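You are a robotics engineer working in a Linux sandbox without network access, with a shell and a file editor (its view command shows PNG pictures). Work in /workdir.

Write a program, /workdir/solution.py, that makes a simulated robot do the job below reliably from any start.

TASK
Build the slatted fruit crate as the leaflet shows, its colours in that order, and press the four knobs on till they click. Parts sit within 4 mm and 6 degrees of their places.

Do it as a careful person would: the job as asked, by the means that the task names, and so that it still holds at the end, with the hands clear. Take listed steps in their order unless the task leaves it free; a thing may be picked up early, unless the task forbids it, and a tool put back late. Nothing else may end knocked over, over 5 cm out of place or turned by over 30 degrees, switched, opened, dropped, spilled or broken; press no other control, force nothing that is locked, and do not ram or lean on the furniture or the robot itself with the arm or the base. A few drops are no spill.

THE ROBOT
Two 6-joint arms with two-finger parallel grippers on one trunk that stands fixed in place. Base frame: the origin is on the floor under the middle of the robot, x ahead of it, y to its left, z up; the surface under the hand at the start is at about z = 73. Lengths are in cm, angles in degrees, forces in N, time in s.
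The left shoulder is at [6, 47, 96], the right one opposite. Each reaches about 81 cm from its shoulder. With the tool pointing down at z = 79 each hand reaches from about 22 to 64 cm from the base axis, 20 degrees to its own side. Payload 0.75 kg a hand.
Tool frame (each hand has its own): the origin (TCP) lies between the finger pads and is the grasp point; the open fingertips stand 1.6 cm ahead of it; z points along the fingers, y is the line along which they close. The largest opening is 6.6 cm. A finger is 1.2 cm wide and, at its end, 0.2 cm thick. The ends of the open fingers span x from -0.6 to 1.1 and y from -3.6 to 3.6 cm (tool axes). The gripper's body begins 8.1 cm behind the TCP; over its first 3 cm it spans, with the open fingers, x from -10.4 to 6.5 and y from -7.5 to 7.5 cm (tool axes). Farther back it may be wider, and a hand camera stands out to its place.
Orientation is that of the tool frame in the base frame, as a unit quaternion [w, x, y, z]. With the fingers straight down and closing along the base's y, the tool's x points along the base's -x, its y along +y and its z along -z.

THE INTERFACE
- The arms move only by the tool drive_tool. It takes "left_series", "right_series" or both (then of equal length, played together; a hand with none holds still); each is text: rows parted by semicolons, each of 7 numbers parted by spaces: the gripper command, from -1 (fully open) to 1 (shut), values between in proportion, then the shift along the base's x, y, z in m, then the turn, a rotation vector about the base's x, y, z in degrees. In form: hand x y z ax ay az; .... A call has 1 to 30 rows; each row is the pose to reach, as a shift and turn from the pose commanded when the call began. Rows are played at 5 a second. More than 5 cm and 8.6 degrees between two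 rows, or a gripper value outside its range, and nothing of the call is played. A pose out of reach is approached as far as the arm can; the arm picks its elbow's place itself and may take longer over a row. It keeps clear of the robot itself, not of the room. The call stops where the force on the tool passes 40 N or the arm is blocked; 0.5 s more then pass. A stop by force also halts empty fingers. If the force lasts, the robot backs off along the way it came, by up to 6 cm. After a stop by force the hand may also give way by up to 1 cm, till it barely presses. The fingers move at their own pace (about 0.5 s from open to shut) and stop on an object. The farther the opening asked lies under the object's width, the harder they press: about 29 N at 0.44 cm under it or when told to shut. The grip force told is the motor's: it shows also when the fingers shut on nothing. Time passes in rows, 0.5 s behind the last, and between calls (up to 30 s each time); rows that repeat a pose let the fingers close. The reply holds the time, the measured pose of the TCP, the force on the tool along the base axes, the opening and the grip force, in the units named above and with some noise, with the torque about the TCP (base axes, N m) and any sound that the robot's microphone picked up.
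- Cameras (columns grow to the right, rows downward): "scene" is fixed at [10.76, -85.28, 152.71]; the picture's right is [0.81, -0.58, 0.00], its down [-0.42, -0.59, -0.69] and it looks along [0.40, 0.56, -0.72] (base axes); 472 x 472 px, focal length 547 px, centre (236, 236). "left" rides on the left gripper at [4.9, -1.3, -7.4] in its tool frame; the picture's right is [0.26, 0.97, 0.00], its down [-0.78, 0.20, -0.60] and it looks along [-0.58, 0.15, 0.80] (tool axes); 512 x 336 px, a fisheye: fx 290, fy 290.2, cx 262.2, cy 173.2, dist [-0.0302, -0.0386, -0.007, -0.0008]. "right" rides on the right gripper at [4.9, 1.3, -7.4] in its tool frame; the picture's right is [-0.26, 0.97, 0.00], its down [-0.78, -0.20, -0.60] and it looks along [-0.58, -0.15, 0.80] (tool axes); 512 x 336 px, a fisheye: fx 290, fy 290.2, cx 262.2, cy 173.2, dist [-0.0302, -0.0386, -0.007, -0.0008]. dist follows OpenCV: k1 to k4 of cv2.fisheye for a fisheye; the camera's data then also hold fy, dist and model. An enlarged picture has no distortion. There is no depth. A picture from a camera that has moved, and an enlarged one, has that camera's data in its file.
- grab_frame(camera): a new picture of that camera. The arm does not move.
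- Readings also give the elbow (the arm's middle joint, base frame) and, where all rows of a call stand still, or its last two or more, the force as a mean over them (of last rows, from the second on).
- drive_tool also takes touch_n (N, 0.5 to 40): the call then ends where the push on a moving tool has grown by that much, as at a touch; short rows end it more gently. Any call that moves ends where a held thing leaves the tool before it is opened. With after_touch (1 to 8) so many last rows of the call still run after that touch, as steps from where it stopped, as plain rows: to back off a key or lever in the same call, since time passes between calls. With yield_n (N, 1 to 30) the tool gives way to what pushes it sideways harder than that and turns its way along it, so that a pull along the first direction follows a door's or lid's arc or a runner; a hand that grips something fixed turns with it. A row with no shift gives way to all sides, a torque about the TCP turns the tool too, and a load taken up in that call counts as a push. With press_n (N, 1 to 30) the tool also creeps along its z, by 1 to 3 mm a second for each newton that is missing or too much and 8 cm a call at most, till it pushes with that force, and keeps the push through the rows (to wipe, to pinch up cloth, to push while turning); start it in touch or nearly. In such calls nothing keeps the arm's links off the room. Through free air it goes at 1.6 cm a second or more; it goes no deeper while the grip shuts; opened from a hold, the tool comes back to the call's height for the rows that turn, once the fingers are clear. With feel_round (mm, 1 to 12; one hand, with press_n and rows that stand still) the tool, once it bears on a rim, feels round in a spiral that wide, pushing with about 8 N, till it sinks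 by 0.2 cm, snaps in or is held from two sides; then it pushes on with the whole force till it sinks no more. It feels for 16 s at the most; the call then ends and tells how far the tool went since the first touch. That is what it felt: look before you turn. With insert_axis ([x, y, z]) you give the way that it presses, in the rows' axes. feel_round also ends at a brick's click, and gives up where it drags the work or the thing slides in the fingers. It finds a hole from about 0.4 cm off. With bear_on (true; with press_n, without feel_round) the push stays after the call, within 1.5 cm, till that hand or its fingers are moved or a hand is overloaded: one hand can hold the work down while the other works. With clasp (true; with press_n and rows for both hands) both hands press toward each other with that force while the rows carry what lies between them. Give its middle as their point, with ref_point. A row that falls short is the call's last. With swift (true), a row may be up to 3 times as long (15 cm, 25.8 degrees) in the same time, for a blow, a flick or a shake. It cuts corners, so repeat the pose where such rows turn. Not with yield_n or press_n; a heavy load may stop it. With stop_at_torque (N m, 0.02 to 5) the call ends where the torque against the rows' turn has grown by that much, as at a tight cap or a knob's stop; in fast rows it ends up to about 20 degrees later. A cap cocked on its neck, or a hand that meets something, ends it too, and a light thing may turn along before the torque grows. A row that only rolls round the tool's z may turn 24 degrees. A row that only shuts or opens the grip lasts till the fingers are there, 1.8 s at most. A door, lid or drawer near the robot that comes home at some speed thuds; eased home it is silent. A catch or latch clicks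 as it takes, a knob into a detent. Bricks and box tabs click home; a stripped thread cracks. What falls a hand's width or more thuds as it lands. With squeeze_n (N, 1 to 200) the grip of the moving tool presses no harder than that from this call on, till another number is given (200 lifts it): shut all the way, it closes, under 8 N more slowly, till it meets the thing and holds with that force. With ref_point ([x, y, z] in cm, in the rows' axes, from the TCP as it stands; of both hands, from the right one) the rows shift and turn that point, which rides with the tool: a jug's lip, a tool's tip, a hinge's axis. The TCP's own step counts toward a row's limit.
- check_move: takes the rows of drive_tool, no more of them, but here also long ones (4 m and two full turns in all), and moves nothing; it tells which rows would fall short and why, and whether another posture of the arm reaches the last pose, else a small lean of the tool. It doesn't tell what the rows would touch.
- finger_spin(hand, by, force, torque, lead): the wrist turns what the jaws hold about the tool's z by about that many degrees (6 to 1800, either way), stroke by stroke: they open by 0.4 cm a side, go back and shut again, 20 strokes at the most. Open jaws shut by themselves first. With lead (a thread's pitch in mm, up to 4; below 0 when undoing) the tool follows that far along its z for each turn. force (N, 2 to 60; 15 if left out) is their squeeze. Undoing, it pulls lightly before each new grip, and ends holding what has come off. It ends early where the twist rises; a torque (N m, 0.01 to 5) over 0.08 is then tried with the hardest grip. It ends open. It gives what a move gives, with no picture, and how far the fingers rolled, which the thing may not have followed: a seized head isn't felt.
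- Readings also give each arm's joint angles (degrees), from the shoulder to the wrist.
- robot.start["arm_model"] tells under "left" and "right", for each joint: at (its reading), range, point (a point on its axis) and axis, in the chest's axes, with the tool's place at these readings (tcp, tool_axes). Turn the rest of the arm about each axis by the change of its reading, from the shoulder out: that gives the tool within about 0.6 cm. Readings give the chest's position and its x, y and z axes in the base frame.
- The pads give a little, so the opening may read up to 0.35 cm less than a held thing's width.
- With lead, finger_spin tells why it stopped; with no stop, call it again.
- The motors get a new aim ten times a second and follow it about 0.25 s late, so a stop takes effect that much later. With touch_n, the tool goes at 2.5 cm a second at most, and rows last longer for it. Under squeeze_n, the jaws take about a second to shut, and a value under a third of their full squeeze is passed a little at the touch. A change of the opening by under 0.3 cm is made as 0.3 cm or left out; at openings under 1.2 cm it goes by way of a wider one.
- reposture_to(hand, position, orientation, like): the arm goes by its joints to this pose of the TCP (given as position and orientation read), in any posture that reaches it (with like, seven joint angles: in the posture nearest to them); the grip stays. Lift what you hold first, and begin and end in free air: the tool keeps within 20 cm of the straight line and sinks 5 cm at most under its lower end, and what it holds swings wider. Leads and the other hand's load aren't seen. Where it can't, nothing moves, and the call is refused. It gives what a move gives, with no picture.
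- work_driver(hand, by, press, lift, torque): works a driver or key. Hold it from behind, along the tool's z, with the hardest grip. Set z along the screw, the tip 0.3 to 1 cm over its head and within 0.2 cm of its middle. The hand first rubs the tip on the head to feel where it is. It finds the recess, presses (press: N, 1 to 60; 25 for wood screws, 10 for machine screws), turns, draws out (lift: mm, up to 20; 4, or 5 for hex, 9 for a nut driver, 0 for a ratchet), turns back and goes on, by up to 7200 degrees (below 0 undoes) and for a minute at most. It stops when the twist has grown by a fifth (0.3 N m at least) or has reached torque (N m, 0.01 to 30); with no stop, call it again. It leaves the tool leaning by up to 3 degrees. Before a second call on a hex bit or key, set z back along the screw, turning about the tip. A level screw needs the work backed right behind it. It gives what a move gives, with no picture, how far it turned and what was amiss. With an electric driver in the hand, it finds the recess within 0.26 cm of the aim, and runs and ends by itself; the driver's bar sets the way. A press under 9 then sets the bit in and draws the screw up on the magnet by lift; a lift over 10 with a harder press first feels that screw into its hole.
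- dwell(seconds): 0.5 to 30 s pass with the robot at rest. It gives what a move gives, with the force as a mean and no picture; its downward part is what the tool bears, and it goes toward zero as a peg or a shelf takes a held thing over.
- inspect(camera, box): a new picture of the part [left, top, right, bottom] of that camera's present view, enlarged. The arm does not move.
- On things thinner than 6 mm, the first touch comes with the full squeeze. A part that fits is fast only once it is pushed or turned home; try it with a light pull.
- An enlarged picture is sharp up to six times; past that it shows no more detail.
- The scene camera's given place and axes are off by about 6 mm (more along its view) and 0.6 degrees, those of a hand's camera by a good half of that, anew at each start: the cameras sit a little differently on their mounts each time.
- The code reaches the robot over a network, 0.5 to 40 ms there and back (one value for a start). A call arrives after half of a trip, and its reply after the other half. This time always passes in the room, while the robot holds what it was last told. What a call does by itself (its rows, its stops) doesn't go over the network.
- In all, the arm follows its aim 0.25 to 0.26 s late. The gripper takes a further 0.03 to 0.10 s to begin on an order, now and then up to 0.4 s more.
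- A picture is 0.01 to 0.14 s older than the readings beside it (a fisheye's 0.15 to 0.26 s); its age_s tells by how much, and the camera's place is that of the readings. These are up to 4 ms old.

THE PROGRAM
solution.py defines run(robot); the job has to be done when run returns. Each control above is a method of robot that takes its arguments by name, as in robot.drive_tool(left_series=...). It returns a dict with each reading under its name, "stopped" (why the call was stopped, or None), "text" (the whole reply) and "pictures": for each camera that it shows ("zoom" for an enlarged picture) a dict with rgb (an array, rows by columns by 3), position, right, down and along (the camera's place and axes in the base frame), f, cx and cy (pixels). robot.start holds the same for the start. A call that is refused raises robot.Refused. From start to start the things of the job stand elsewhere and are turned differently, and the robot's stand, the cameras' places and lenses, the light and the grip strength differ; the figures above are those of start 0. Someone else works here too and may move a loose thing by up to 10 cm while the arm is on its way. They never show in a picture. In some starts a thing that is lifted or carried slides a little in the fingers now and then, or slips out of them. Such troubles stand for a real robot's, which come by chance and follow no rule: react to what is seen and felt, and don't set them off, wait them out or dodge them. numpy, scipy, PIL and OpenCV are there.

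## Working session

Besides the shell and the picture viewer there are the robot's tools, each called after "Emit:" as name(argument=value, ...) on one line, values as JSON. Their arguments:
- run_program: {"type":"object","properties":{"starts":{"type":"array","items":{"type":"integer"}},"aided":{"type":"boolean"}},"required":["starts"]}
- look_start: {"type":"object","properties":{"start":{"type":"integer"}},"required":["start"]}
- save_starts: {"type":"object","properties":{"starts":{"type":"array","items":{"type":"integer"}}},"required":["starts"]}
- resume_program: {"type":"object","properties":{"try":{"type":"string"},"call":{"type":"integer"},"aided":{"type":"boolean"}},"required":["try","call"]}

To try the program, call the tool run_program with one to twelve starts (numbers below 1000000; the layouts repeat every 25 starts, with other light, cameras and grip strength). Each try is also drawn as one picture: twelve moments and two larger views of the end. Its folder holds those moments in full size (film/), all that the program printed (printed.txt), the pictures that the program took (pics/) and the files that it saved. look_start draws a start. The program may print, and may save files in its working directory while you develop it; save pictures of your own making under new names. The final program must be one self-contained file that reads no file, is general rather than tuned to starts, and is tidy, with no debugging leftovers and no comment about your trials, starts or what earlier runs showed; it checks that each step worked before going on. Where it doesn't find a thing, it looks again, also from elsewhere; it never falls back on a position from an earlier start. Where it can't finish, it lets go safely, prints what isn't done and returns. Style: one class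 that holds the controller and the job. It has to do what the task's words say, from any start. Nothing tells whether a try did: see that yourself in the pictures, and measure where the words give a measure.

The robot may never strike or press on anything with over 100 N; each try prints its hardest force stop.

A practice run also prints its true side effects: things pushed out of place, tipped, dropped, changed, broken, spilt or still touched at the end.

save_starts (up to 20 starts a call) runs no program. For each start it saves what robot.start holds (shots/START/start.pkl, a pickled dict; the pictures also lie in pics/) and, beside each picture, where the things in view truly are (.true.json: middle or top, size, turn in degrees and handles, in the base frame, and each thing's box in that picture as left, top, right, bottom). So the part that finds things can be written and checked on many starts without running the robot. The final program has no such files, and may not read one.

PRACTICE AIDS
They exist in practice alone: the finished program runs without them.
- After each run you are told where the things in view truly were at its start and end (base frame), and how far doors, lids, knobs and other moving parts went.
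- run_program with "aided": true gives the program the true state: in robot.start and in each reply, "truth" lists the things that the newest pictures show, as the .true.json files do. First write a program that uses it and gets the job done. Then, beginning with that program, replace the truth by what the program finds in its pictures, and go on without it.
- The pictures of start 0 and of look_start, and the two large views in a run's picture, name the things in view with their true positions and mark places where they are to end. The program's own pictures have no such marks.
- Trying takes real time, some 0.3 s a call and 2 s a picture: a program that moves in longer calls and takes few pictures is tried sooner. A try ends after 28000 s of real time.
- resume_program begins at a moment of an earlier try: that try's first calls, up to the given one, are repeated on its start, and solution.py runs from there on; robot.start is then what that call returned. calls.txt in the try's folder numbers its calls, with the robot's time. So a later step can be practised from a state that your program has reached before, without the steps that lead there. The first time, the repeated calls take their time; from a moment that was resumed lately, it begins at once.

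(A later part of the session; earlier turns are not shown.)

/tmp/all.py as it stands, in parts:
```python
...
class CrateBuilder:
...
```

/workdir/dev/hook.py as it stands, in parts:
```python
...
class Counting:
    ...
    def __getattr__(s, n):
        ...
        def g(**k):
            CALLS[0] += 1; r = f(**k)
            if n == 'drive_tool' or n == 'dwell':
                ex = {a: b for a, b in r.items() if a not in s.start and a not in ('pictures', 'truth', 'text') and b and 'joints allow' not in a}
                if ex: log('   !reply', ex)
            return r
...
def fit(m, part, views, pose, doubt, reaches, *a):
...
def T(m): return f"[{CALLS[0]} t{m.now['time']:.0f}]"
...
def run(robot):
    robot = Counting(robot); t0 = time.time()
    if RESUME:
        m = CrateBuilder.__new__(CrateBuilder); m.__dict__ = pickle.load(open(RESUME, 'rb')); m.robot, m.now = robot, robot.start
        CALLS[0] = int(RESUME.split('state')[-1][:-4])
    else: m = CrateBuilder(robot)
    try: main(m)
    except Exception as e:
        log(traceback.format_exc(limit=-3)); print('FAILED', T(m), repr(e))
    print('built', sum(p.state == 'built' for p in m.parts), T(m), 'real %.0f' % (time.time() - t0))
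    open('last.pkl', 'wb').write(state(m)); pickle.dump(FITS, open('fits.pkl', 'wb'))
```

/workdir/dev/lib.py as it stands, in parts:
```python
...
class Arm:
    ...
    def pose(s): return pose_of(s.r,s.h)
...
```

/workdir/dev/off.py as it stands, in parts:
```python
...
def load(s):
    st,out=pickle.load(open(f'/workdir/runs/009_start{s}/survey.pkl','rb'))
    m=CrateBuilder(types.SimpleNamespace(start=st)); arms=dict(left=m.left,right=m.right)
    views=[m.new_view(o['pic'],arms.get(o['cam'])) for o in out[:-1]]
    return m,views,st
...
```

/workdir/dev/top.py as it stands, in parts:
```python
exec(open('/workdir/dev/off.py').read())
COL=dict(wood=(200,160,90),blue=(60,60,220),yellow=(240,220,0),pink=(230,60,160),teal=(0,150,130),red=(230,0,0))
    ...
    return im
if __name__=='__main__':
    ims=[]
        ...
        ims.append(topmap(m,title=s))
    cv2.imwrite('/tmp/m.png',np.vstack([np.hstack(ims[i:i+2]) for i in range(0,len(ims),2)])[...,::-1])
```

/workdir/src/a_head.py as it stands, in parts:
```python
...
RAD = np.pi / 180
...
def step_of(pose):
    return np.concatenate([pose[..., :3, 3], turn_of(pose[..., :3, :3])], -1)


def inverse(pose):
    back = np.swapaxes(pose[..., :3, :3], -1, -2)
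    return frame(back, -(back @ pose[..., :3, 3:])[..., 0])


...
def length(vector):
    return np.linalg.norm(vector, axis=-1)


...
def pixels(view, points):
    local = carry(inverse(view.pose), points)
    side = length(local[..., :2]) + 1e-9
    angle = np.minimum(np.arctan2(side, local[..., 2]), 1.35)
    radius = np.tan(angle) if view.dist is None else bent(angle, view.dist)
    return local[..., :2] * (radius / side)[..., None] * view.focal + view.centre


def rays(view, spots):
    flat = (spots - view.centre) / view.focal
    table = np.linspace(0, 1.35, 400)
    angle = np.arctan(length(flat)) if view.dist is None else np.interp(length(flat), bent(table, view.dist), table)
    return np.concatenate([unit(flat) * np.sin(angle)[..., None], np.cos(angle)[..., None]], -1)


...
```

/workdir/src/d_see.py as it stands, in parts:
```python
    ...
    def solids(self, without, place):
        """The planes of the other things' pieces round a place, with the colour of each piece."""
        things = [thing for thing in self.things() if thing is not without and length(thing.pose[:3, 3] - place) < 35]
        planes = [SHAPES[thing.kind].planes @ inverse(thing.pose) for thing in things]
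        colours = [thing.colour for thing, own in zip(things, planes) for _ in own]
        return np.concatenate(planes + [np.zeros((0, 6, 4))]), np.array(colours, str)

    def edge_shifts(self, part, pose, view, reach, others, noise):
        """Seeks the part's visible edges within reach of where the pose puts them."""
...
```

```bash
cd /workdir; sed -i "s/and 'joints allow' not in a}/and 'joints allow' not in a and 'mean' not in a}/; s/log(traceback.format_exc(limit=-3))/log(' < '.join(f'{f.name}:{f.lineno}' for f in traceback.extract_tb(e.__traceback__)[::-1] if f.name != 'g'), repr(e))/" dev/hook.py
cat > dev/fv.py <<'EOF'
# fv.py run fit[:view] ... : overlays of logged fits (green model outline, red found edges); r = refit with the present code
exec(open('/workdir/dev/off.py').read())
def loadfits(run): return pickle.load(open(glob.glob(f'/workdir/runs/{run}*/fits.pkl')[0],'rb'))
def world(f):
    m=CrateBuilder.__new__(CrateBuilder); m.balance=f['balance']; T=f['things']
    m.crate=next((t for t in T if t.kind=='crate'),None); m.parts=[t for t in T if t.kind!='crate']
    return m,(T[f['me']] if f['me'] is not None else Record(kind=f['kind'],colour=f['colour'],state='loose'))
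def overlay(m,p,pose,v,z):
    im=cv2.resize(v.rgb,None,fx=z,fy=z,interpolation=cv2.INTER_CUBIC); P=lambda a: np.int32((pixels(v,a)+.5)*z-.5)
    mem=[(p,np.eye(4))]+[(o,o.seat) for o in m.parts if p is m.crate and o.state=='built']
    for o,seat in mem:
        e=m.edge_shifts(o,pose@seat,v,0.2,m.solids(o,pose[:3,3]),.03)
        if e is None: continue
        for a,b,s,ol in zip(P(e.place),P(e.place+e.across*e.shift[:,None]),e.strength,e.outline):
            cv2.circle(im,tuple(a),2,(0,255,0) if ol else (0,255,255),1)
            if s>.3: cv2.circle(im,tuple(b),1,(255,0,0),-1)
    return im
if __name__=='__main__':
    ims=[]; F=None
    for a in sys.argv[1:]:
        if '_' in a: F=loadfits(a); continue
        i,_,k=a.rstrip('r').partition(':'); f=F[int(i)]; m,p=world(f); pose=f['out'][0]
        if a.endswith('r'): r=m.fit(p,f['views'],f['pose'],f['doubt'],f['reaches']); pose=r[0]; print(a,r[1:],step_of(inverse(f['pose'])@pose)/[1,1,1,RAD,RAD,RAD])
        v=f['views'][int(k or 0)]; im=overlay(m,p,pose,v,1.5 if v.dist is not None else 504/v.rgb.shape[0]); cv2.putText(im,a,(5,20),0,.7,(255,255,0),2)
        ims.append(np.pad(im,((0,504-im.shape[0]),(0,768-im.shape[1]),(0,0))))
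    ims+=[0*ims[0]]*(len(ims)%2)
    cv2.imwrite('/tmp/m.png',np.vstack([np.hstack(ims[i:i+2]) for i in range(0,len(ims),2)])[...,::-1])
EOF
grep -v -e lead -e reply runs/011_start9/log.txt | tail -12 | head -4|cut -c1-150; OMP_NUM_THREADS=1 python dev/fv.py 011_start2 1 15 16 17 18 011_start9 3
```

```text
   fit#3 long loose q 0.57 n 63 d [-0.08 -0.14 -0.02 -0.07  0.12 -0.02]
   grip 0 0.0 25.7
Traceback (most recent call last):
  File "solution.py", line 1096, in move
```

View /tmp/m.png

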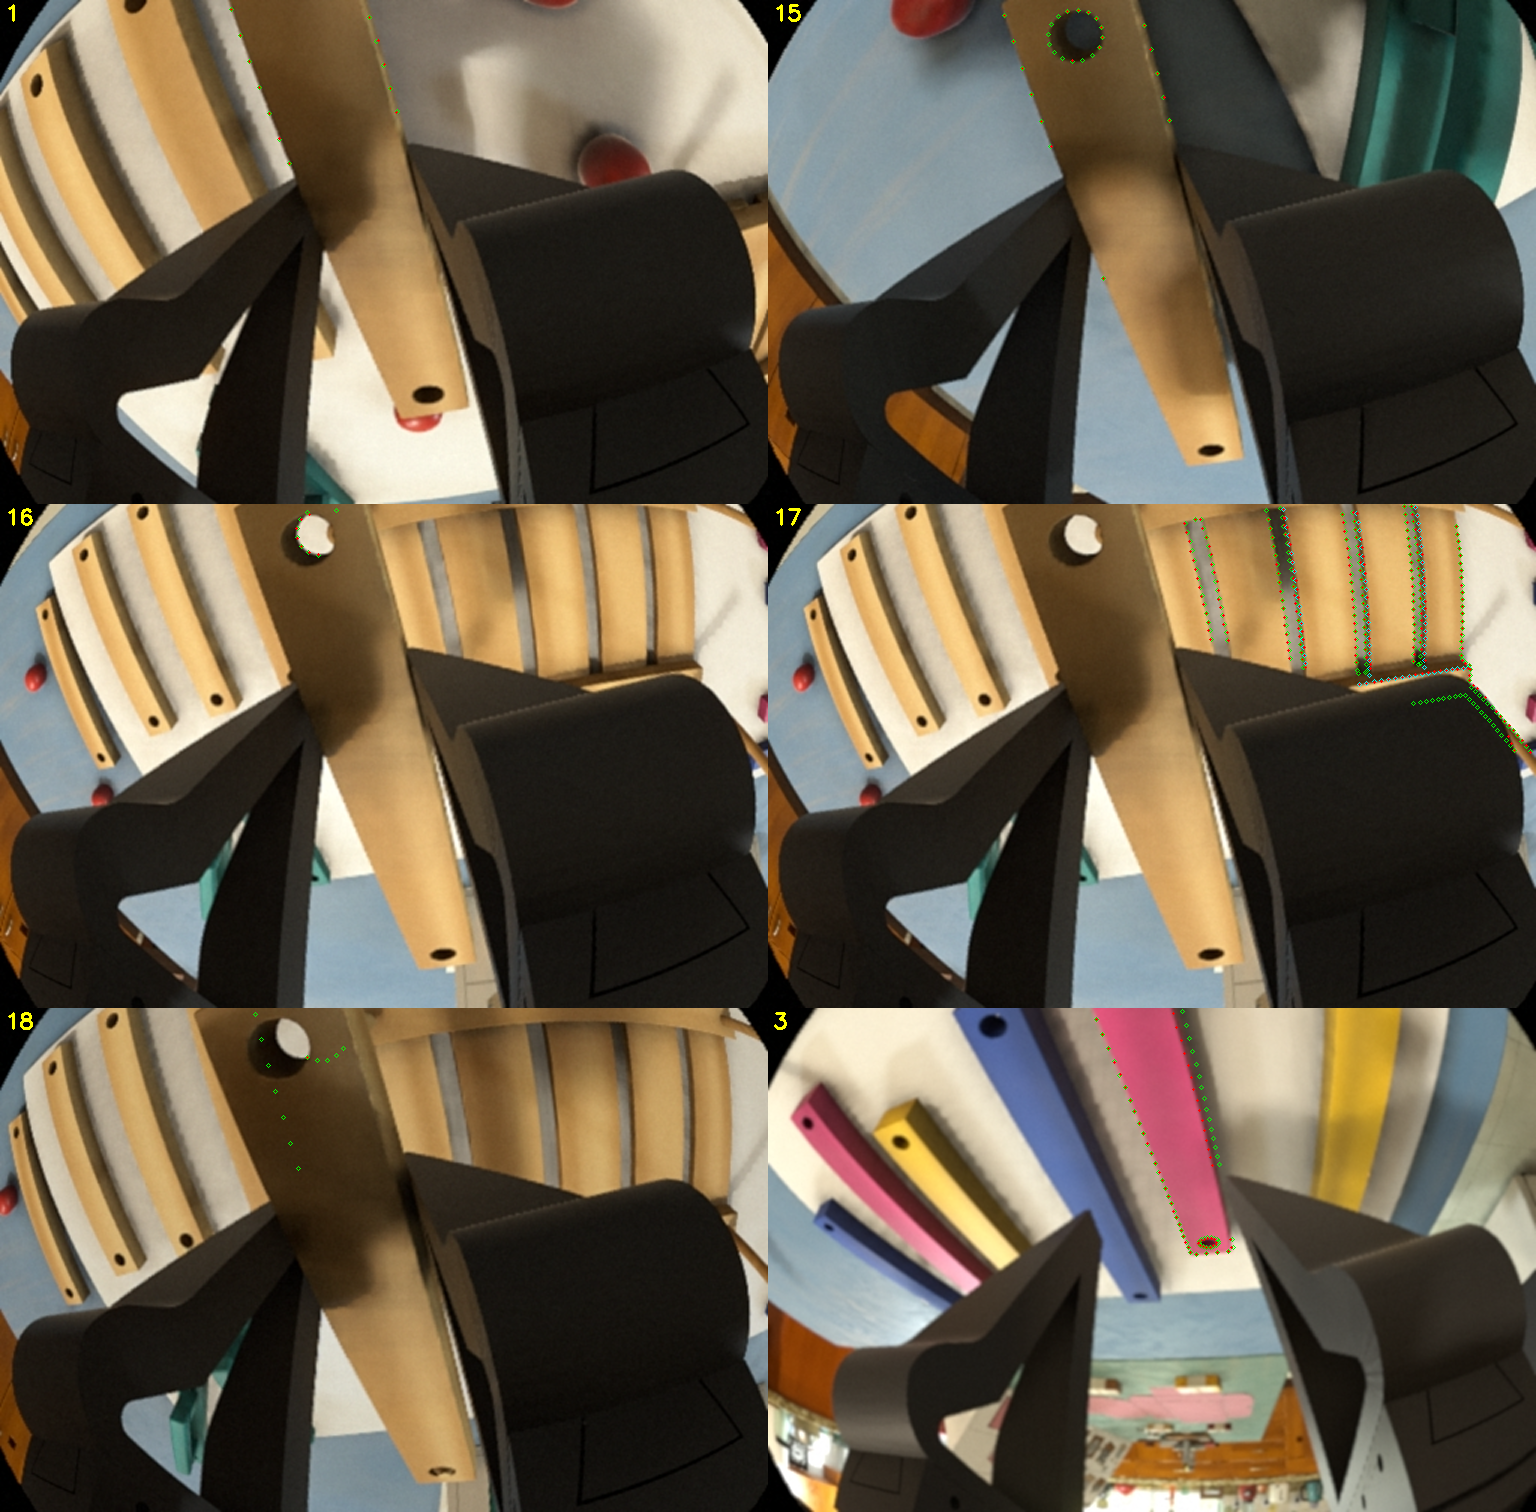

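```bash
cd /workdir; grep -B3 -e "grip 0" runs/011_start2/log.txt runs/011_start9/log.txt -h | grep -v -e reply -e '^--' | cut -c1-130; grep -A22 pull runs/011_start2/log.txt | grep -v reply| tail -14 | cut -c1-130; grep pick runs/011_start9/log.txt
```

```text
     lead z 75.80 err [0.07 0.08 0.04] [-0.08 -0.15  0.01] lag [ 0.2   1.37  0.07 -0.63 -1.03  1.08] F [3.  1.1 5.3]
     lead z 75.65 err [0.07 0.05 0.09] [ 0.04 -0.26 -0.11] lag [-0.22  1.54  0.06 -0.21 -0.94  0.49] F [ 5.2  3.8 14.8]
   grip 0 2.1 33.2
     lead z 76.02 err [-0.04 -0.05 -0.05] [0.12 0.11 0.02] lag [ 0.32  1.09 -1.23 -0.22 -0.38  0.37] F [-9.1 -2.8  5.5]
     lead z 75.87 err [-0.02  0.1  -0.05] [0.04 0.25 0.27] lag [ 0.25  0.91 -1.   -0.38 -0.66  0.68] F [-10.4  -3.7   4.2]
   grip 0 2.02 32.8
     lead z 76.06 err [-0.1  -0.18 -0.06] [-0.23  0.28 -0.22] lag [ 0.08  1.21 -0.19 -0.57 -1.99  1.1 ] F [-4.  -4.4  5.4]
     lead z 75.91 err [-0.14  0.09 -0.05] [-0.03  0.17  0.04] lag [ 0.18  1.11 -0.18 -0.74 -2.05  0.81] F [-2.1 -3.2  4.8]
   grip 0 2.02 33.0
     lead z 75.74 err [-0.13 -0.08 -0.08] [0.   0.07 0.22] lag [ 0.14  1.31 -0.44 -2.06 -0.58  2.53] F [-0.8 -0.9  5.7]
     lead z 75.59 err [-0.09 -0.06  0.06] [-0.18  0.2  -0.33] lag [-0.25  1.4  -0.37 -2.54 -0.54  2.98] F [-8.1 -7.3  9.2]
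   grip 0 2.11 33.0
     lead z 76.76 err [ 0.2  -0.01  0.22] [ 0.19 -0.65 -0.01] lag [-0.03  0.32 -0.41  0.09 -1.05  0.2 ] F [-5.1 -3.3  4. ]
     lead z 76.61 err [-0.02 -0.04  0.03] [ 0.02  0.25 -0.27] lag [ 0.36  0.39 -0.5   0.02 -0.73  0.16] F [-15.7 -11.1   4.9]
   grip 0 2.21 8.7
     lead z 74.90 err [-0.13  0.05  0.03] [0.12 0.28 0.63] lag [-0.02  1.1  -1.3  -0.16 -0.39  0.74] F [-9.3  3.4  7.3]
     lead z 74.75 err [-0.08  0.04  0.16] [0.22 0.14 0.4 ] lag [ 0.04  1.34 -1.4  -0.65 -0.69  1.6 ] F [-19.6   4.7  12.1]
   grip 0 2.1 32.6
     lead z 75.80 err [0.36 0.15 0.11] [ 0.39 -0.75 -0.07] lag [ 0.39  1.48 -0.43 -0.58 -0.53  0.77] F [3.2 0.9 4. ]
     lead z 75.65 err [0.23 0.11 0.16] [ 0.14 -0.43 -0.08] lag [ 0.36  1.59 -0.17 -0.45 -0.05  0.56] F [1.3 0.1 6.6]
   grip 0 2.08 33.2
     lead z 76.43 err [0.18 0.4  1.01] [ 1.23 -0.31 -0.39] lag [ 0.2   1.68  0.69 -1.32 -1.78  0.83] F [ 0.9  1.5 13.5]
     lead z 76.28 err [0.22 0.43 1.13] [ 1.33 -0.54 -0.43] lag [ 0.18  2.67  0.64 -1.91 -0.87  0.62] F [ 4.5  7.  20.7]
   grip 0 0.0 25.7
     lead z 77.21 err [-0.04  0.17  0.03] [ 0.1  -0.11  0.13] lag [ 0.24  0.03 -0.23  0.14 -1.53 -0.16] F [-9.7 -6.2  3.2]
     lead z 76.76 err [ 0.2  -0.01  0.22] [ 0.19 -0.65 -0.01] lag [-0.03  0.32 -0.41  0.09 -1.05  0.2 ] F [-5.1 -3.3  4. ]
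     lead z 76.61 err [-0.02 -0.04  0.03] [ 0.02  0.25 -0.27] lag [ 0.36  0.39 -0.5   0.02 -0.73  0.16] F [-15.7 -11.1   4.9]
   grip 0 2.21 8.7
     lead z 76.63 err [0.21 0.32 0.06] [ 0.49 -0.18  0.06] lag [-0.06 -1.71  0.88 -0.34 -1.29  0.03] F [17.6 10.9 -1.1]
     lead z 76.63 err [ 0.08 -0.03  0.04] [-0.   -0.18  0.07] lag [-0.01 -1.69  0.94 -0.28 -1.26  0.14] F [15.3  9.7  1.1]
     lead z 76.63 err [ 0.05 -0.12  0.07] [ 0.03 -0.23 -0.35] lag [ 0.07 -1.38  0.45 -0.4  -0.79  0.19] F [14.9  7.9  0.8]
     lead z 76.63 err [ 0.   -0.03  0.04] [-0.19  0.16  0.43] lag [ 0.12 -1.5   0.85  0.04 -1.4   0.08] F [16.  9.  0.]
     lead z 76.63 err [-0.01 -0.02  0.06] [-0.04 -0.09  0.12] lag [ 0.12 -1.39  0.79  0.14 -1.42  0.15] F [15.2  8.2 -0.5]
     lead z 76.63 err [0.03 0.01 0.07] [ 0.08 -0.26 -0.16] lag [ 0.1  -1.21  0.56 -0.04 -1.07  0.27] F [13.   8.  -0.6]
     lead z 76.63 err [0.05 0.06 0.05] [0.06 0.2  0.04] lag [ 0.12 -1.33  0.92  0.08 -1.45  0.03] F [13.5  6.7  0.7]
     lead z 76.63 err [ 0.01 -0.04  0.03] [-0.16  0.16 -0.13] lag [ 0.13 -1.3   1.01  0.46 -1.6  -0.5 ] F [13.1  7.6 -0.3]
   grip 4.2 4.19 0.1
     lead z 88.69 err [-0.44 -0.29 -1.16] [-0.68  1.28 -0.15] lag [ 0.18 -2.11 -0.31  0.09 -0.92 -0.14] F [-2.2 -1.5 -7.1]
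[82 t91] pick right short wood [ 39.69 -29.18  74.52] roll -1 z [ 0.  0. -1.] off 0.4 cost 3.5
[103 t130] pick right long pink [40.16  5.69 74.92] roll 0 z [ 0.11  0.41 -0.9 ] off -0.2 cost 5.3
    self.pick(plan)
  File "solution.py", line 1071, in pick
```

```bash
cd /workdir; cat > /tmp/a.py <<'EOF'
exec(open('/workdir/dev/fv.py').read().split("if __name__")[0])
F=loadfits('011_start2'); v=F[1]['views'][0]; C=inverse(v.tool)@v.pose; print(C[:3,3],v.opening)
M=np.diag([1,-1,1.])
for a,b in (((455,222),(178,298)),((680,170),(42,308)),((408,143),(299,180)),((588,186),(160,262)),((755,345),(22,400)),((466,365),(232,360))):
    r=[C[:3,:3]@rays(v,(np.array(p)+.5)/1.5-.5) for p in (a,b)]
    o1,o2,d1,d2=C[:3,3],M@C[:3,3],r[0],M@r[1]
    t=np.linalg.lstsq(np.c_[d1,-d2],o2-o1,rcond=None)[0]; print((o1+t[0]*d1+o2+t[1]*d2)/2,length(o1+t[0]*d1-o2-t[1]*d2))
EOF
OMP_NUM_THREADS=1 python /tmp/a.py
```

```text
[ 4.23  1.74 -7.14] 2.08
[ 1.75  1.74 -3.43] 0.16389506473400073
[ 2.38  3.95 -4.04] 0.08909888589728697
[1.01 1.19 0.94] 0.18030722063146024
[ 0.7   4.07 -1.01] 0.39125104649880266
[ 2.04  3.71 -5.69] 0.36464805212980206
[ 0.42  1.52 -3.78] 0.5030444638749261
```

```bash
cd /workdir && ls -la . src dev && wc -l src/*.py && cat src/a_head.py
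```

```text
.:
total 112
drwxr-xr-x  9 agent agent  4096 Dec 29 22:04 .
drwxr-xr-x 22 root  root   4096 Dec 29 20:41 ..
drwxr-xr-x  2 agent agent  4096 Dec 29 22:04 __pycache__
drwxr-xr-x  3 agent agent  4096 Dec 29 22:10 dev
drwxr-xr-x  2 agent agent  4096 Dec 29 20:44 pics
drwxr-xr-x 20 agent agent  4096 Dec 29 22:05 runs
drwxr-xr-x 14 agent agent  4096 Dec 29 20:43 shots
-rw-r--r--  1 agent agent 71044 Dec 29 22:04 solution.py
drwxr-xr-x  2 agent agent  4096 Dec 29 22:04 src
drwxr-xr-x  3 agent agent  4096 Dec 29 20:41 start0

dev:
total 108
drwxr-xr-x 3 agent agent 4096 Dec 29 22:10 .
drwxr-xr-x 9 agent agent 4096 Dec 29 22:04 ..
drwxr-xr-x 2 agent agent 4096 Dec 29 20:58 __pycache__
-rw-r--r-- 1 agent agent  531 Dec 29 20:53 an1.py
-rw-r--r-- 1 agent agent 2917 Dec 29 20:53 an2.py
-rw-r--r-- 1 agent agent 1764 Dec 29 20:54 an3.py
-rw-r--r-- 1 agent agent  903 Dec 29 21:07 an4.py
-rw-r--r-- 1 agent agent  763 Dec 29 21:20 an5.py
-rwxr-xr-x 1 agent agent  283 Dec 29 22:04 build.sh
-rw-r--r-- 1 agent agent 7411 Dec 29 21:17 cal1.py
-rw-r--r-- 1 agent agent  960 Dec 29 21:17 cal2.py
-rw-r--r-- 1 agent agent 3185 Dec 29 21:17 cal3.py
-rw-r--r-- 1 agent agent 1043 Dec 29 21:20 cal4.py
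-rw-r--r-- 1 agent agent 2095 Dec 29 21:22 col.py
-rw-r--r-- 1 agent agent 1958 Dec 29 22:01 dry.py
-rw-r--r-- 1 agent agent  401 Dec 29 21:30 fin.py
-rw-r--r-- 1 agent agent 1906 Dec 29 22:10 fv.py
-rw-r--r-- 1 agent agent 4179 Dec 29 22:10 hook.py
-rw-r--r-- 1 agent agent 3470 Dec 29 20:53 lib.py
-rw-r--r-- 1 agent agent   89 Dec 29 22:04 m1.py
-rw-r--r-- 1 agent agent  639 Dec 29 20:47 mont.py
-rw-r--r-- 1 agent agent 1547 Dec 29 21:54 off.py
-rw-r--r-- 1 agent agent 1061 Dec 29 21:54 per1.py
-rw-r--r-- 1 agent agent  640 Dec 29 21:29 show.py
-rw-r--r-- 1 agent agent 1282 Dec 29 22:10 top.py

src:
total 92
drwxr-xr-x 2 agent agent  4096 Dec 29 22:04 .
drwxr-xr-x 9 agent agent  4096 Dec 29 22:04 ..
-rw-r--r-- 1 agent agent 12598 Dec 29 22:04 a_head.py
-rw-r--r-- 1 agent agent  4855 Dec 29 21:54 b_arm.py
-rw-r--r-- 1 agent agent  3536 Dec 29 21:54 c_move.py
-rw-r--r-- 1 agent agent 24543 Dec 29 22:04 d_see.py
-rw-r--r-- 1 agent agent 12318 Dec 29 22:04 e_plan.py
-rw-r--r-- 1 agent agent  6764 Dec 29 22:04 f_hand.py
-rw-r--r-- 1 agent agent  2253 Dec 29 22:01 g_job.py
-rw-r--r-- 1 agent agent  3302 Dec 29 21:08 t_motion.py
  294 src/a_head.py
   94 src/b_arm.py
   64 src/c_move.py
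  392 src/d_see.py
  175 src/e_plan.py
  144 src/f_hand.py
   45 src/g_job.py
   63 src/t_motion.py
 1271 total
"""Builds the slatted fruit crate.

Both arms and the scene camera are calibrated on the slats' holes, the table is mapped, the crate floor is drawn
within the right arm's upright reach, and that arm threads the slats on the posts and presses the knobs on.
Whatever lies too far or on its side is first laid ready. Lengths are in cm, angles in radians, poses 4 x 4."""
import itertools
from types import SimpleNamespace as Record

import cv2
import numpy as np
from scipy.optimize import least_squares
from scipy.spatial import ConvexHull
from scipy.spatial.transform import Rotation

RAD = np.pi / 180
DOWN = np.diag([-1.0, 1.0, -1.0])
UP = np.array([0.0, 0.0, 1.0])
TABLE, MAT = 73.0, 73.9
MAT_HALF = np.array([17.75, 38.75])
POST_X, POST_Y, POST_TOP, FIRST_SEAT, THICK = 9.8, 6.8, 13.2, 2.0, 1.4
POSTS = np.array([[x, y, 0] for x in (-POST_X, POST_X) for y in (-POST_Y, POST_Y)])
HOLE = {"short": POST_Y, "long": POST_X, "handle": POST_Y, "knob": 0.0}
OPEN, REACH = 6.6, 59.3
# For each joint: the range in use, the stretch at its ends that is shunned, and the slack that friction leaves.
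LOW, HIGH = np.array([-100, -60, 34, -165, 15, -165]) * RAD, np.array([100, 67, 150, 165, 121, 165]) * RAD
SHUNNED = np.array([10, 10, 20, 20, 10, 20]) * RAD
SLACK = np.array([0.17, 0.8, 0.2, 0.12, 0.2, 0.12]) * RAD
TIP_CORNERS = np.array([[0.97, -3.34, 1.6], [0.97, 3.34, 1.6]])
LEAFLET = [("short", "wood"), ("long", "blue"), ("short", "wood"), ("long", "yellow"), ("short", "wood"),
           ("long", "pink"), ("handle", "teal")]
# Hue, its half width (degrees) and least saturation in the plane of log(R/G) and log(B/G).
HUES = {"red": (-6, 14, 0.42), "pink": (27, 17, 0.33), "blue": (110, 17, 0.35), "table": (143, 19, 0.09),
        "teal": (181, 16, 0.36), "yellow": (-81, 10, 0.58), "wood": (-68, 22, 0.2)}
# Where the hands look from: x, y, z, then yaw, pitch and roll in degrees.
VIEWPOINTS = {
    "right": [(30, -30, 102, 0, 10, 0), (28, -10, 102, 0, 0, 0), (42, -12, 99, 15, -12, 0), (40, -22, 98, 85, 0, 0),
              (45, -18, 97, 165, 0, 0), (48, -42, 99, 140, 0, 0), (42, -60, 98, 75, 0, -15), (44, -52, 99, 0, -10, 0),
              (30, -52, 100, 0, 10, 0), (44, -30, 95, 0, 0, 18), (42, -34, 98, -85, 0, 0), (38, -10, 98, -85, -15, 0),
              (32, -28, 93, -20, 0, -18), (46, -38, 93, -130, 0, 0)],
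    "left": [(28, 14, 102, 0, 5, 0), (40, 12, 98, -15, -12, 0), (42, 30, 98, -85, 0, 0), (47, 20, 97, -165, 0, 0),
             (38, 8, 98, 85, -15, 0), (42, 24, 95, 0, 0, 18), (32, 18, 93, 10, 0, -18), (36, 14, 99, -80, -15, 0),
             (45, 28, 94, 130, 0, 0)]}
CELL = 1 / 3
GRID = np.stack(np.meshgrid(np.arange(14, 92, CELL), np.arange(-82, 52, CELL), indexing="ij"), -1)


class Setback(Exception):
    """A step did not work and has to be tried anew."""


def turn(vector):
    vector = np.asarray(vector, float)
    return Rotation.from_rotvec(vector.reshape(-1, 3)).as_matrix().reshape(vector.shape + (3,))


def turn_of(matrix):
    return Rotation.from_matrix(matrix.reshape(-1, 3, 3)).as_rotvec().reshape(matrix.shape[:-1])


def about(axis, angle):
    """Rotation about x, y or z (0, 1, 2) by one angle or an array of them."""
    c, s = np.cos(angle), np.sin(angle)
    i, j = (axis + 1) % 3, (axis + 2) % 3
    matrix = np.zeros(np.shape(angle) + (3, 3))
    matrix[..., axis, axis] = 1
    matrix[..., i, i], matrix[..., i, j], matrix[..., j, i], matrix[..., j, j] = c, -s, s, c
    return matrix


def frame(rotation=np.eye(3), place=(0, 0, 0)):
    pose = np.zeros(np.broadcast_shapes(np.shape(rotation)[:-2], np.shape(place)[:-1]) + (4, 4))
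    pose[..., :3, :3], pose[..., :3, 3], pose[..., 3, 3] = rotation, place, 1
    return pose


def step_frame(step):
    return frame(turn(step[..., 3:]), step[..., :3])


def step_of(pose):
    return np.concatenate([pose[..., :3, 3], turn_of(pose[..., :3, :3])], -1)


def inverse(pose):
    back = np.swapaxes(pose[..., :3, :3], -1, -2)
    return frame(back, -(back @ pose[..., :3, 3:])[..., 0])


def carry(pose, points):
    """Points given in a pose's frame, in its parent's; many poses give one set each."""
    points = np.asarray(points, float)
    place = pose[..., :3, 3] if points.ndim == 1 or pose.ndim == 2 else pose[..., None, :3, 3]
    return points @ np.swapaxes(pose[..., :3, :3], -1, -2) + place


def shifted(pose, shift):
    return frame(pose[..., :3, :3], pose[..., :3, 3] + shift)


def length(vector):
    return np.linalg.norm(vector, axis=-1)


def unit(vector):
    return vector / (length(vector)[..., None] + 1e-12)


def wrap(angle, period=2 * np.pi):
    return (angle + period / 2) % period - period / 2


def yaw_of(pose):
    return np.arctan2(pose[..., 1, 0], pose[..., 0, 0])


def combos(*choices):
    """Every combination of the choices, as one array for each of them."""
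    return np.array(list(itertools.product(*choices)), float).T


def block(xs, ys, zs):
    return combos(xs, ys, zs).T


def lathe(profile, x=0.0, y=0.0):
    angle = np.arange(24) * np.pi / 12
    return np.vstack([np.c_[x + r * np.cos(angle), y + r * np.sin(angle), np.full(24, z)] for r, z in profile])


def planes_of(points):
    """Six outward planes round a convex piece: its faces if it has eight corners, else its bounding box."""
    if len(points) != 8:
        points = block(*zip(points.min(0), points.max(0)))
    planes = []
    for face in ((0, 1, 2), (4, 5, 6), (0, 1, 4), (2, 3, 6), (0, 2, 4), (1, 3, 5)):
        a, b, c = points[list(face)]
        normal = unit(np.cross(b - a, c - a))
        normal *= np.sign(normal @ (a - points.mean(0)))
        planes.append(np.r_[normal, -normal @ a])
    return np.array(planes)


def gap(planes, points):
    """How far each point lies outside each solid at least; below zero inside it."""
    return (np.tensordot(points, planes[..., :3], (-1, -1)) + planes[..., 3]).max(-1)


def entry(planes, eye, points):
    """Where the sight line to each point enters each solid: 0 at the eye, 1 at the point, infinite if never."""
    start = planes[..., :3] @ eye + planes[..., 3]
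    slope = np.tensordot(points - eye, planes[..., :3], (-1, -1)) + 1e-9
    cross = -start / slope
    near, far = np.where(slope < 0, cross, -np.inf).max(-1), np.where(slope > 0, cross, np.inf).min(-1)
    return np.where((near < far) & (far > 0), near, np.inf)


def shape_of(pieces, bores=()):
    """A thing made of convex pieces. Its edge samples hold place, direction, both faces' normals and outside."""
    edges, owners = [], []
    for number, points in enumerate(pieces):
        hull = ConvexHull(points)
        normals = hull.equations[:, :3]
        for face, others in enumerate(hull.neighbors):
            for corner, other in enumerate(others):
                if other > face and normals[face] @ normals[other] < 0.9999:
                    a, b = points[np.delete(hull.simplices[face], corner)]
                    count = int(np.ceil(length(b - a) / 0.55))
                    edges += [(a + (b - a) * (k + 0.5) / count, unit(b - a), normals[face], normals[other],
                               normals[face] + normals[other]) for k in range(count)]
                    owners += count * [number]
    cloud = np.unique(np.round(np.array(edges)[:, 0] / 0.2), axis=0) * 0.2
    for x, z, side in bores:
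        for inward in about(2, np.arange(16) * np.pi / 8)[..., 0]:
            edges.append(([x, 0, z] - 0.475 * inward, np.cross(UP, inward), side * UP, 0 * UP, inward))
            owners.append(0)
    return Record(edges=np.array(edges), owners=np.array(owners), cloud=cloud, pieces=pieces, corners=np.vstack(pieces),
                  planes=np.array([planes_of(points) for points in pieces]))


def slat_shape(post, extras=()):
    body = block((-post - 1.1, post + 1.1), (-1.1, 1.1), (-THICK / 2, THICK / 2))
    return shape_of([body, *extras], [(end * post, side * THICK / 2, side) for end in (-1, 1) for side in (-1, 1)])


SHAPES = {
    "short": slat_shape(POST_Y),
    "long": slat_shape(POST_X),
    "handle": slat_shape(POST_Y, [block((-4.3, 4.3), (-0.7, 0.7), (2.9, 4.1)),
                                  block((-4.0, -2.8), (-0.6, 0.6), (0.7, 2.9)),
                                  block((2.8, 4.0), (-0.6, 0.6), (0.7, 2.9))]),
    "knob": shape_of([lathe([(0.9, -1.1), (1.15, -0.2), (1.15, 0.3), (0.85, 1.0), (0.5, 1.1)])]),
    "crate": shape_of(
        [block((-10.9, 10.9), (y - 1.1, y + 1.1), (0.6, FIRST_SEAT)) for y in (-POST_Y, POST_Y)]
        + [block((x - 1.8, x + 1.8), (-7.9, 7.9), (0, 0.6)) for x in np.linspace(-9.1, 9.1, 5)]
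        + [lathe([(0.4, FIRST_SEAT), (0.4, POST_TOP - 0.5), (0.2, POST_TOP)], x, y)
           for x, y, _ in POSTS]),
}


def seats_of(layer):
    """Where the two slats of a layer belong in the crate's frame."""
    height = FIRST_SEAT + (layer + 0.5) * THICK
    if LEAFLET[layer][0] == "long":
        return [frame(place=[0, side * POST_Y, height]) for side in (-1, 1)]
    return [frame(about(2, np.pi / 2), [side * POST_X, 0, height]) for side in (-1, 1)]


STEPS = [Record(kind=kind, colour=colour, seats=seats_of(layer)) for layer, (kind, colour) in enumerate(LEAFLET)]
STEPS.append(Record(kind="knob", colour="red", seats=frame(place=POSTS + (FIRST_SEAT + len(LEAFLET) * THICK + 1.1) * UP)))


def fingers(inner, outer):
    """The room that the two fingers take up in the tool frame at all openings from inner to outer."""
    def finger(side):
        return np.array([[(0.6, 3.0)[back] * across + (0.4, 0.1)[back], side * (outer / 2 + (0.25, 2.4)[back] if out else inner / 2),
                          (1.6, -7.0)[back]] for across in (-1, 1) for out in (0, 1) for back in (0, 1)])
    return [finger(-1), finger(1)]


def skin(corners, spacing):
    """Points all over the faces of a solid with eight corners."""
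    counts = [int(length(corners[k] - corners[0]) / spacing) + 2 for k in (4, 2, 1)]
    shares = combos(*(np.linspace(0, 1, count) for count in counts)).T
    shares = shares[((shares == 0) | (shares == 1)).any(1), None]
    return np.where(block((0, 1), (0, 1), (0, 1)), shares, 1 - shares).prod(-1) @ corners


FINGER_SKIN = np.vstack([skin(corners, 0.8) for corners in fingers(0, 0)])
FINGER_SIDE = np.repeat([[0, -0.5, 0], [0, 0.5, 0]], len(FINGER_SKIN) // 2, 0)
BODY = np.array([block((-2.2, 2.2), (-7.5, 7.5), (-11.2, -7.6)), block((-3.2, 6.6), (-3.4, 3.4), (-22.0, -7.4)),
                 block((-10.6, -3.2), (-2.6, 2.6), (-15.0, -7.6))])
BODY_SKIN = np.vstack([skin(corners, 1.4) for corners in BODY])


def pinching(rotation, point, depth):
    """The tool's pose with this point between the pads, that deep behind the fingertips."""
    return frame(rotation, point - 0.42 * rotation[..., 0] - (1.6 - np.asarray(depth))[..., None] * rotation[..., 2])


def roll_of(pose):
    return np.arctan2(pose[..., 2, 1], pose[..., 2, 2])


def lying(pose):
    return pose[..., 2, 2] < 0.57


def cells_of(points):
    index = np.rint((points[..., :2] - GRID[0, 0]) / CELL).astype(int)
    return np.clip(index[..., 0], 0, GRID.shape[0] - 1), np.clip(index[..., 1], 0, GRID.shape[1] - 1)


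def depth_in(mask):
    return CELL * cv2.distanceTransform(np.uint8(mask), cv2.DIST_L2, 5)


def spine_of(kind):
    return np.outer(np.linspace(-1, 1, 11), [HOLE[kind], 0, 0])


def bent(angle, dist):
    square = angle * angle
    return angle * (1 + square * (dist[0] + square * (dist[1] + square * (dist[2] + square * dist[3]))))


def pixels(view, points):
    local = carry(inverse(view.pose), points)
    side = length(local[..., :2]) + 1e-9
    angle = np.minimum(np.arctan2(side, local[..., 2]), 1.35)
    radius = np.tan(angle) if view.dist is None else bent(angle, view.dist)
    return local[..., :2] * (radius / side)[..., None] * view.focal + view.centre


def rays(view, spots):
    flat = (spots - view.centre) / view.focal
    table = np.linspace(0, 1.35, 400)
    angle = np.arctan(length(flat)) if view.dist is None else np.interp(length(flat), bent(table, view.dist), table)
    return np.concatenate([unit(flat) * np.sin(angle)[..., None], np.cos(angle)[..., None]], -1)


def on_level(pose, ray, height):
    way = ray @ pose[:3, :3].T
    return pose[:3, 3] + way * ((height - pose[2, 3]) / np.minimum(way[..., 2], -1e-3))[..., None]


def likeness(colours, name):
    logs = np.log(colours + 8)
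    a, b = logs[..., 0] - logs[..., 1], logs[..., 2] - logs[..., 1]
    hue, width, least = HUES[name]
    off = wrap(np.arctan2(b, a) - hue * RAD) / (width * RAD)
    like = np.clip((np.hypot(a, b) / least - 0.7) / 0.6, 0, 1) / (1 + off ** 6)
    return like * (1 - likeness(colours, "yellow")) if name == "wood" else like
```

```bash
cd /workdir && cat src/b_arm.py src/c_move.py
```

```text
class CrateBuilder:
    def __init__(self, robot):
        self.robot = robot
        self.now = robot.start
        self.left, self.right = self.new_arm("left"), self.new_arm("right")
        self.scene_error = np.eye(4)
        self.balance = {}
        self.parts, self.crate = [], None
        self.mat, self.table = None, None
        self.floor = np.full(GRID.shape[:2], MAT, np.float32)
        self.reserved = np.zeros(GRID.shape[:2], bool)

    # Arms

    def new_arm(self, hand):
        model = self.now["arm_model"][hand]
        point, tcp = np.array(model["point"]), np.array(model["tcp"])
        upper = point[3] - point[1]
        arm = Record(hand=hand, shoulder=point[1] + self.now["chest position"],
                     links=(length(upper), length(point[5] - point[3]), length(tcp - point[5])),
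                     crook=np.arctan2(length(upper[:2]), upper[2]) - model["at"][1] * RAD,
                     errors=np.zeros(22), opening=OPEN, load=None, hold=None, parked=False,
                     aim=frame(DOWN, self.now[hand + "_position"]), lag=np.zeros(6), way=np.zeros(6))
        arm.mount = inverse(self.reading(arm)) @ self.camera_frame(self.now["pictures"][hand])
        return arm

    def reading(self, arm):
        w, x, y, z = self.now[arm.hand + "_orientation"]
        return frame(Rotation.from_quat([x, y, z, w]).as_matrix(), self.now[arm.hand + "_position"])

    @staticmethod
    def forward(arm, q):
        upper, fore, hand = arm.links
        base = about(2, q[..., 0])
        forearm = base @ about(1, q[..., 1] + q[..., 2])
        tool = forearm @ about(2, q[..., 3]) @ about(1, q[..., 4]) @ about(2, q[..., 5])
        elbow = arm.shoulder + upper * (base @ about(1, q[..., 1] + arm.crook))[..., 2]
        return frame(tool, elbow + fore * forearm[..., 2] + hand * tool[..., 2])

    @staticmethod
    def joints(arm, pose):
        upper, fore, hand = arm.links
        wrist = pose[..., :3, 3] - hand * pose[..., :3, 2] - arm.shoulder
        bend = np.arccos(np.clip((length(wrist) ** 2 - upper ** 2 - fore ** 2) / (2 * upper * fore), -1, 1))
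        swing = np.arctan2(wrist[..., 1], wrist[..., 0])
        lean = np.arctan2(length(wrist[..., :2]), wrist[..., 2])
        lean = lean - np.arctan2(fore * np.sin(bend), upper + fore * np.cos(bend))
        rest = np.swapaxes(about(2, swing) @ about(1, lean + bend), -1, -2) @ pose[..., :3, :3]
        return np.stack([swing, lean - arm.crook, bend + arm.crook, np.arctan2(rest[..., 1, 2], rest[..., 0, 2]),
                         np.arccos(np.clip(rest[..., 2, 2], -1, 1)),
                         np.arctan2(rest[..., 2, 1], -rest[..., 2, 0])], -1)

    @staticmethod
    def joint_errors(arm, q, errors):
        """How far the joints truly are from their readings: an offset each, and sag under the arm's weight."""
        forearm = about(1, q[..., 1] + q[..., 2])
        wrist = forearm @ about(2, q[..., 3])
        tool = (wrist @ about(1, q[..., 4]))[..., 2]
        lever = np.cross(UP, tool)
        elbow = 3.7 * forearm[..., 0, 2] + 0.8 * tool[..., 0]
        loads = np.stack([0 * elbow, elbow + 6.7 * np.sin(q[..., 1] + arm.crook) - 5, elbow - 3,
                          (lever * forearm[..., 2]).sum(-1), (lever * wrist[..., 1]).sum(-1), 0 * elbow], -1)
        return errors[:6] + loads * np.r_[0, errors[18:22], 0]

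    def true_tool(self, arm, q, errors=None):
        errors = arm.errors if errors is None else errors
        base = shifted(frame(turn(errors[15:18])), errors[12:15] + arm.shoulder) @ frame(place=-arm.shoulder)
        return base @ self.forward(arm, q + self.joint_errors(arm, q, errors))

    def true_joints(self, arm, pose):
        """The joint readings at which the tool truly has this pose."""
        base = shifted(frame(turn(arm.errors[15:18])), arm.errors[12:15] + arm.shoulder) @ frame(place=-arm.shoulder)
        q = self.joints(arm, inverse(base) @ pose)
        return q - self.joint_errors(arm, q - arm.errors[:6], arm.errors)

    def angles(self, arm):
        return self.joints(arm, self.reading(arm))

    def tool(self, arm):
        return self.true_tool(arm, self.angles(arm))

    def strain(self, arm, poses):
        """Zero for easy poses, rising toward the joints' limits and infinite beyond them."""
        q = self.true_joints(arm, poses)
        room = np.minimum(q - LOW, HIGH - q) / SHUNNED
        return np.where(room.min(-1) > 0, np.clip(1 - room, 0, 1).sum(-1), np.inf)

    @staticmethod
    def raised(arm, pose, rise):
        """The pose that much higher, drawn toward the shoulder where it would be out of reach."""
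        pose = shifted(pose, np.multiply.outer(rise, UP))
        wrist = pose[..., :3, 3] - arm.links[2] * pose[..., :3, 2] - arm.shoulder
        return shifted(pose, wrist * (np.minimum(1, (REACH + 0.2) / length(wrist)) - 1)[..., None])

    # Motion

    def play(self, arm, poses, **options):
        for first in range(0, len(poses), 30):
            batch = np.array(poses[first:first + 30])
            rows = np.c_[np.full(len(batch), 1 - 2 * arm.opening / OPEN), (batch[:, :3, 3] - arm.aim[:3, 3]) / 100,
                         turn_of(batch[:, :3, :3] @ arm.aim[:3, :3].T) / RAD]
            series = ";".join(" ".join(f"{value:.5f}" for value in row) for row in rows)
            self.now = self.robot.drive_tool(**{arm.hand + "_series": series}, **options)
            arm.aim = batch[-1]
            if self.now["stopped"]:
                arm.aim, arm.lag, arm.way = self.reading(arm), np.zeros(6), np.zeros(6)
                raise Setback(f"the {arm.hand} arm stopped: {self.now['stopped']}")

    def lead(self, arm, poses, pace=1.0):
        """Takes the tool through true poses. Each joint is commanded ahead by the lag that it showed last."""
        q, command, rows = self.angles(arm), self.joints(arm, arm.aim), []
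        for goal in self.true_joints(arm, np.reshape(poses, (-1, 4, 4))):
            way = np.where(abs(goal - q) > 0.06 * RAD, np.sign(goal - q), arm.way)
            arm.lag, arm.way, q = arm.lag + (way - arm.way) * SLACK, way, goal
            fine = self.forward(arm, np.linspace(command, goal + arm.lag, 21))
            steps = step_of(inverse(fine[:-1]) @ fine[1:])
            count = int(20 / pace * max(length(steps[:, :3]).max() / 4.6, length(steps[:, 3:]).max() / (8.2 * RAD))) + 1
            rows += list(self.forward(arm, np.linspace(command, goal + arm.lag, count + 1)[1:]))
            command = goal + arm.lag
        self.play(arm, rows)
        arm.lag = np.clip(command - self.angles(arm), -4 * RAD, 4 * RAD)

    def grip(self, arm, opening, **options):
        arm.opening = opening
        self.play(arm, [arm.aim], **options)
        return self.now[arm.hand + "_opening"]

    def travel(self, arm, goal):
        """Goes to a pose by way of the lowest level that passes over everything."""
        tops, ends, routes = self.heights(2.0), (self.tool(arm), goal), []
        for level in range(78, 112, 3):
            rises = [max(0, level - pose[2, 3]) for pose in ends]
            up, down = (self.raised(arm, pose, np.linspace(0, rise, int(np.ceil(rise / 4.4)) + 1))
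                        for pose, rise in zip(ends, rises))
            path = self.true_tool(arm, np.linspace(*self.true_joints(arm, np.array([up[-1], down[-1]])), 40))
            room = self.clearance(path, max(arm.opening, 2.4), tops)
            if arm.load:
                room = np.minimum(room, self.room(carry(path @ arm.hold, SHAPES[arm.load.kind].cloud), tops))
            cost = np.clip(2 - room, 0, 3).sum() + 0.02 * sum(rises)
            routes.append((cost + 30 * (rises[1] > 0 and np.isinf(self.strain(arm, down[-1]))), [*up[1:], *down[::-1]]))
        arm.parked = False
        self.lead(arm, min(routes, key=lambda route: route[0])[1])

    def park(self, arm):
        if not arm.parked:
            side = np.sign(arm.shoulder[1])
            self.travel(arm, frame(about(2, -20 * side * RAD) @ DOWN, [26, 42 * side, 108]))
            arm.parked = True

    def visit(self, arm, goal):
        self.park(self.left if arm is self.right else self.right)
        self.travel(arm, goal)

    def sink(self, arm, goal, rises):
        """Comes down on a pose in ever shorter steps, so that the joints' lags are learnt on the way."""
        for rise in rises:
            self.lead(arm, self.raised(arm, goal, rise))
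```

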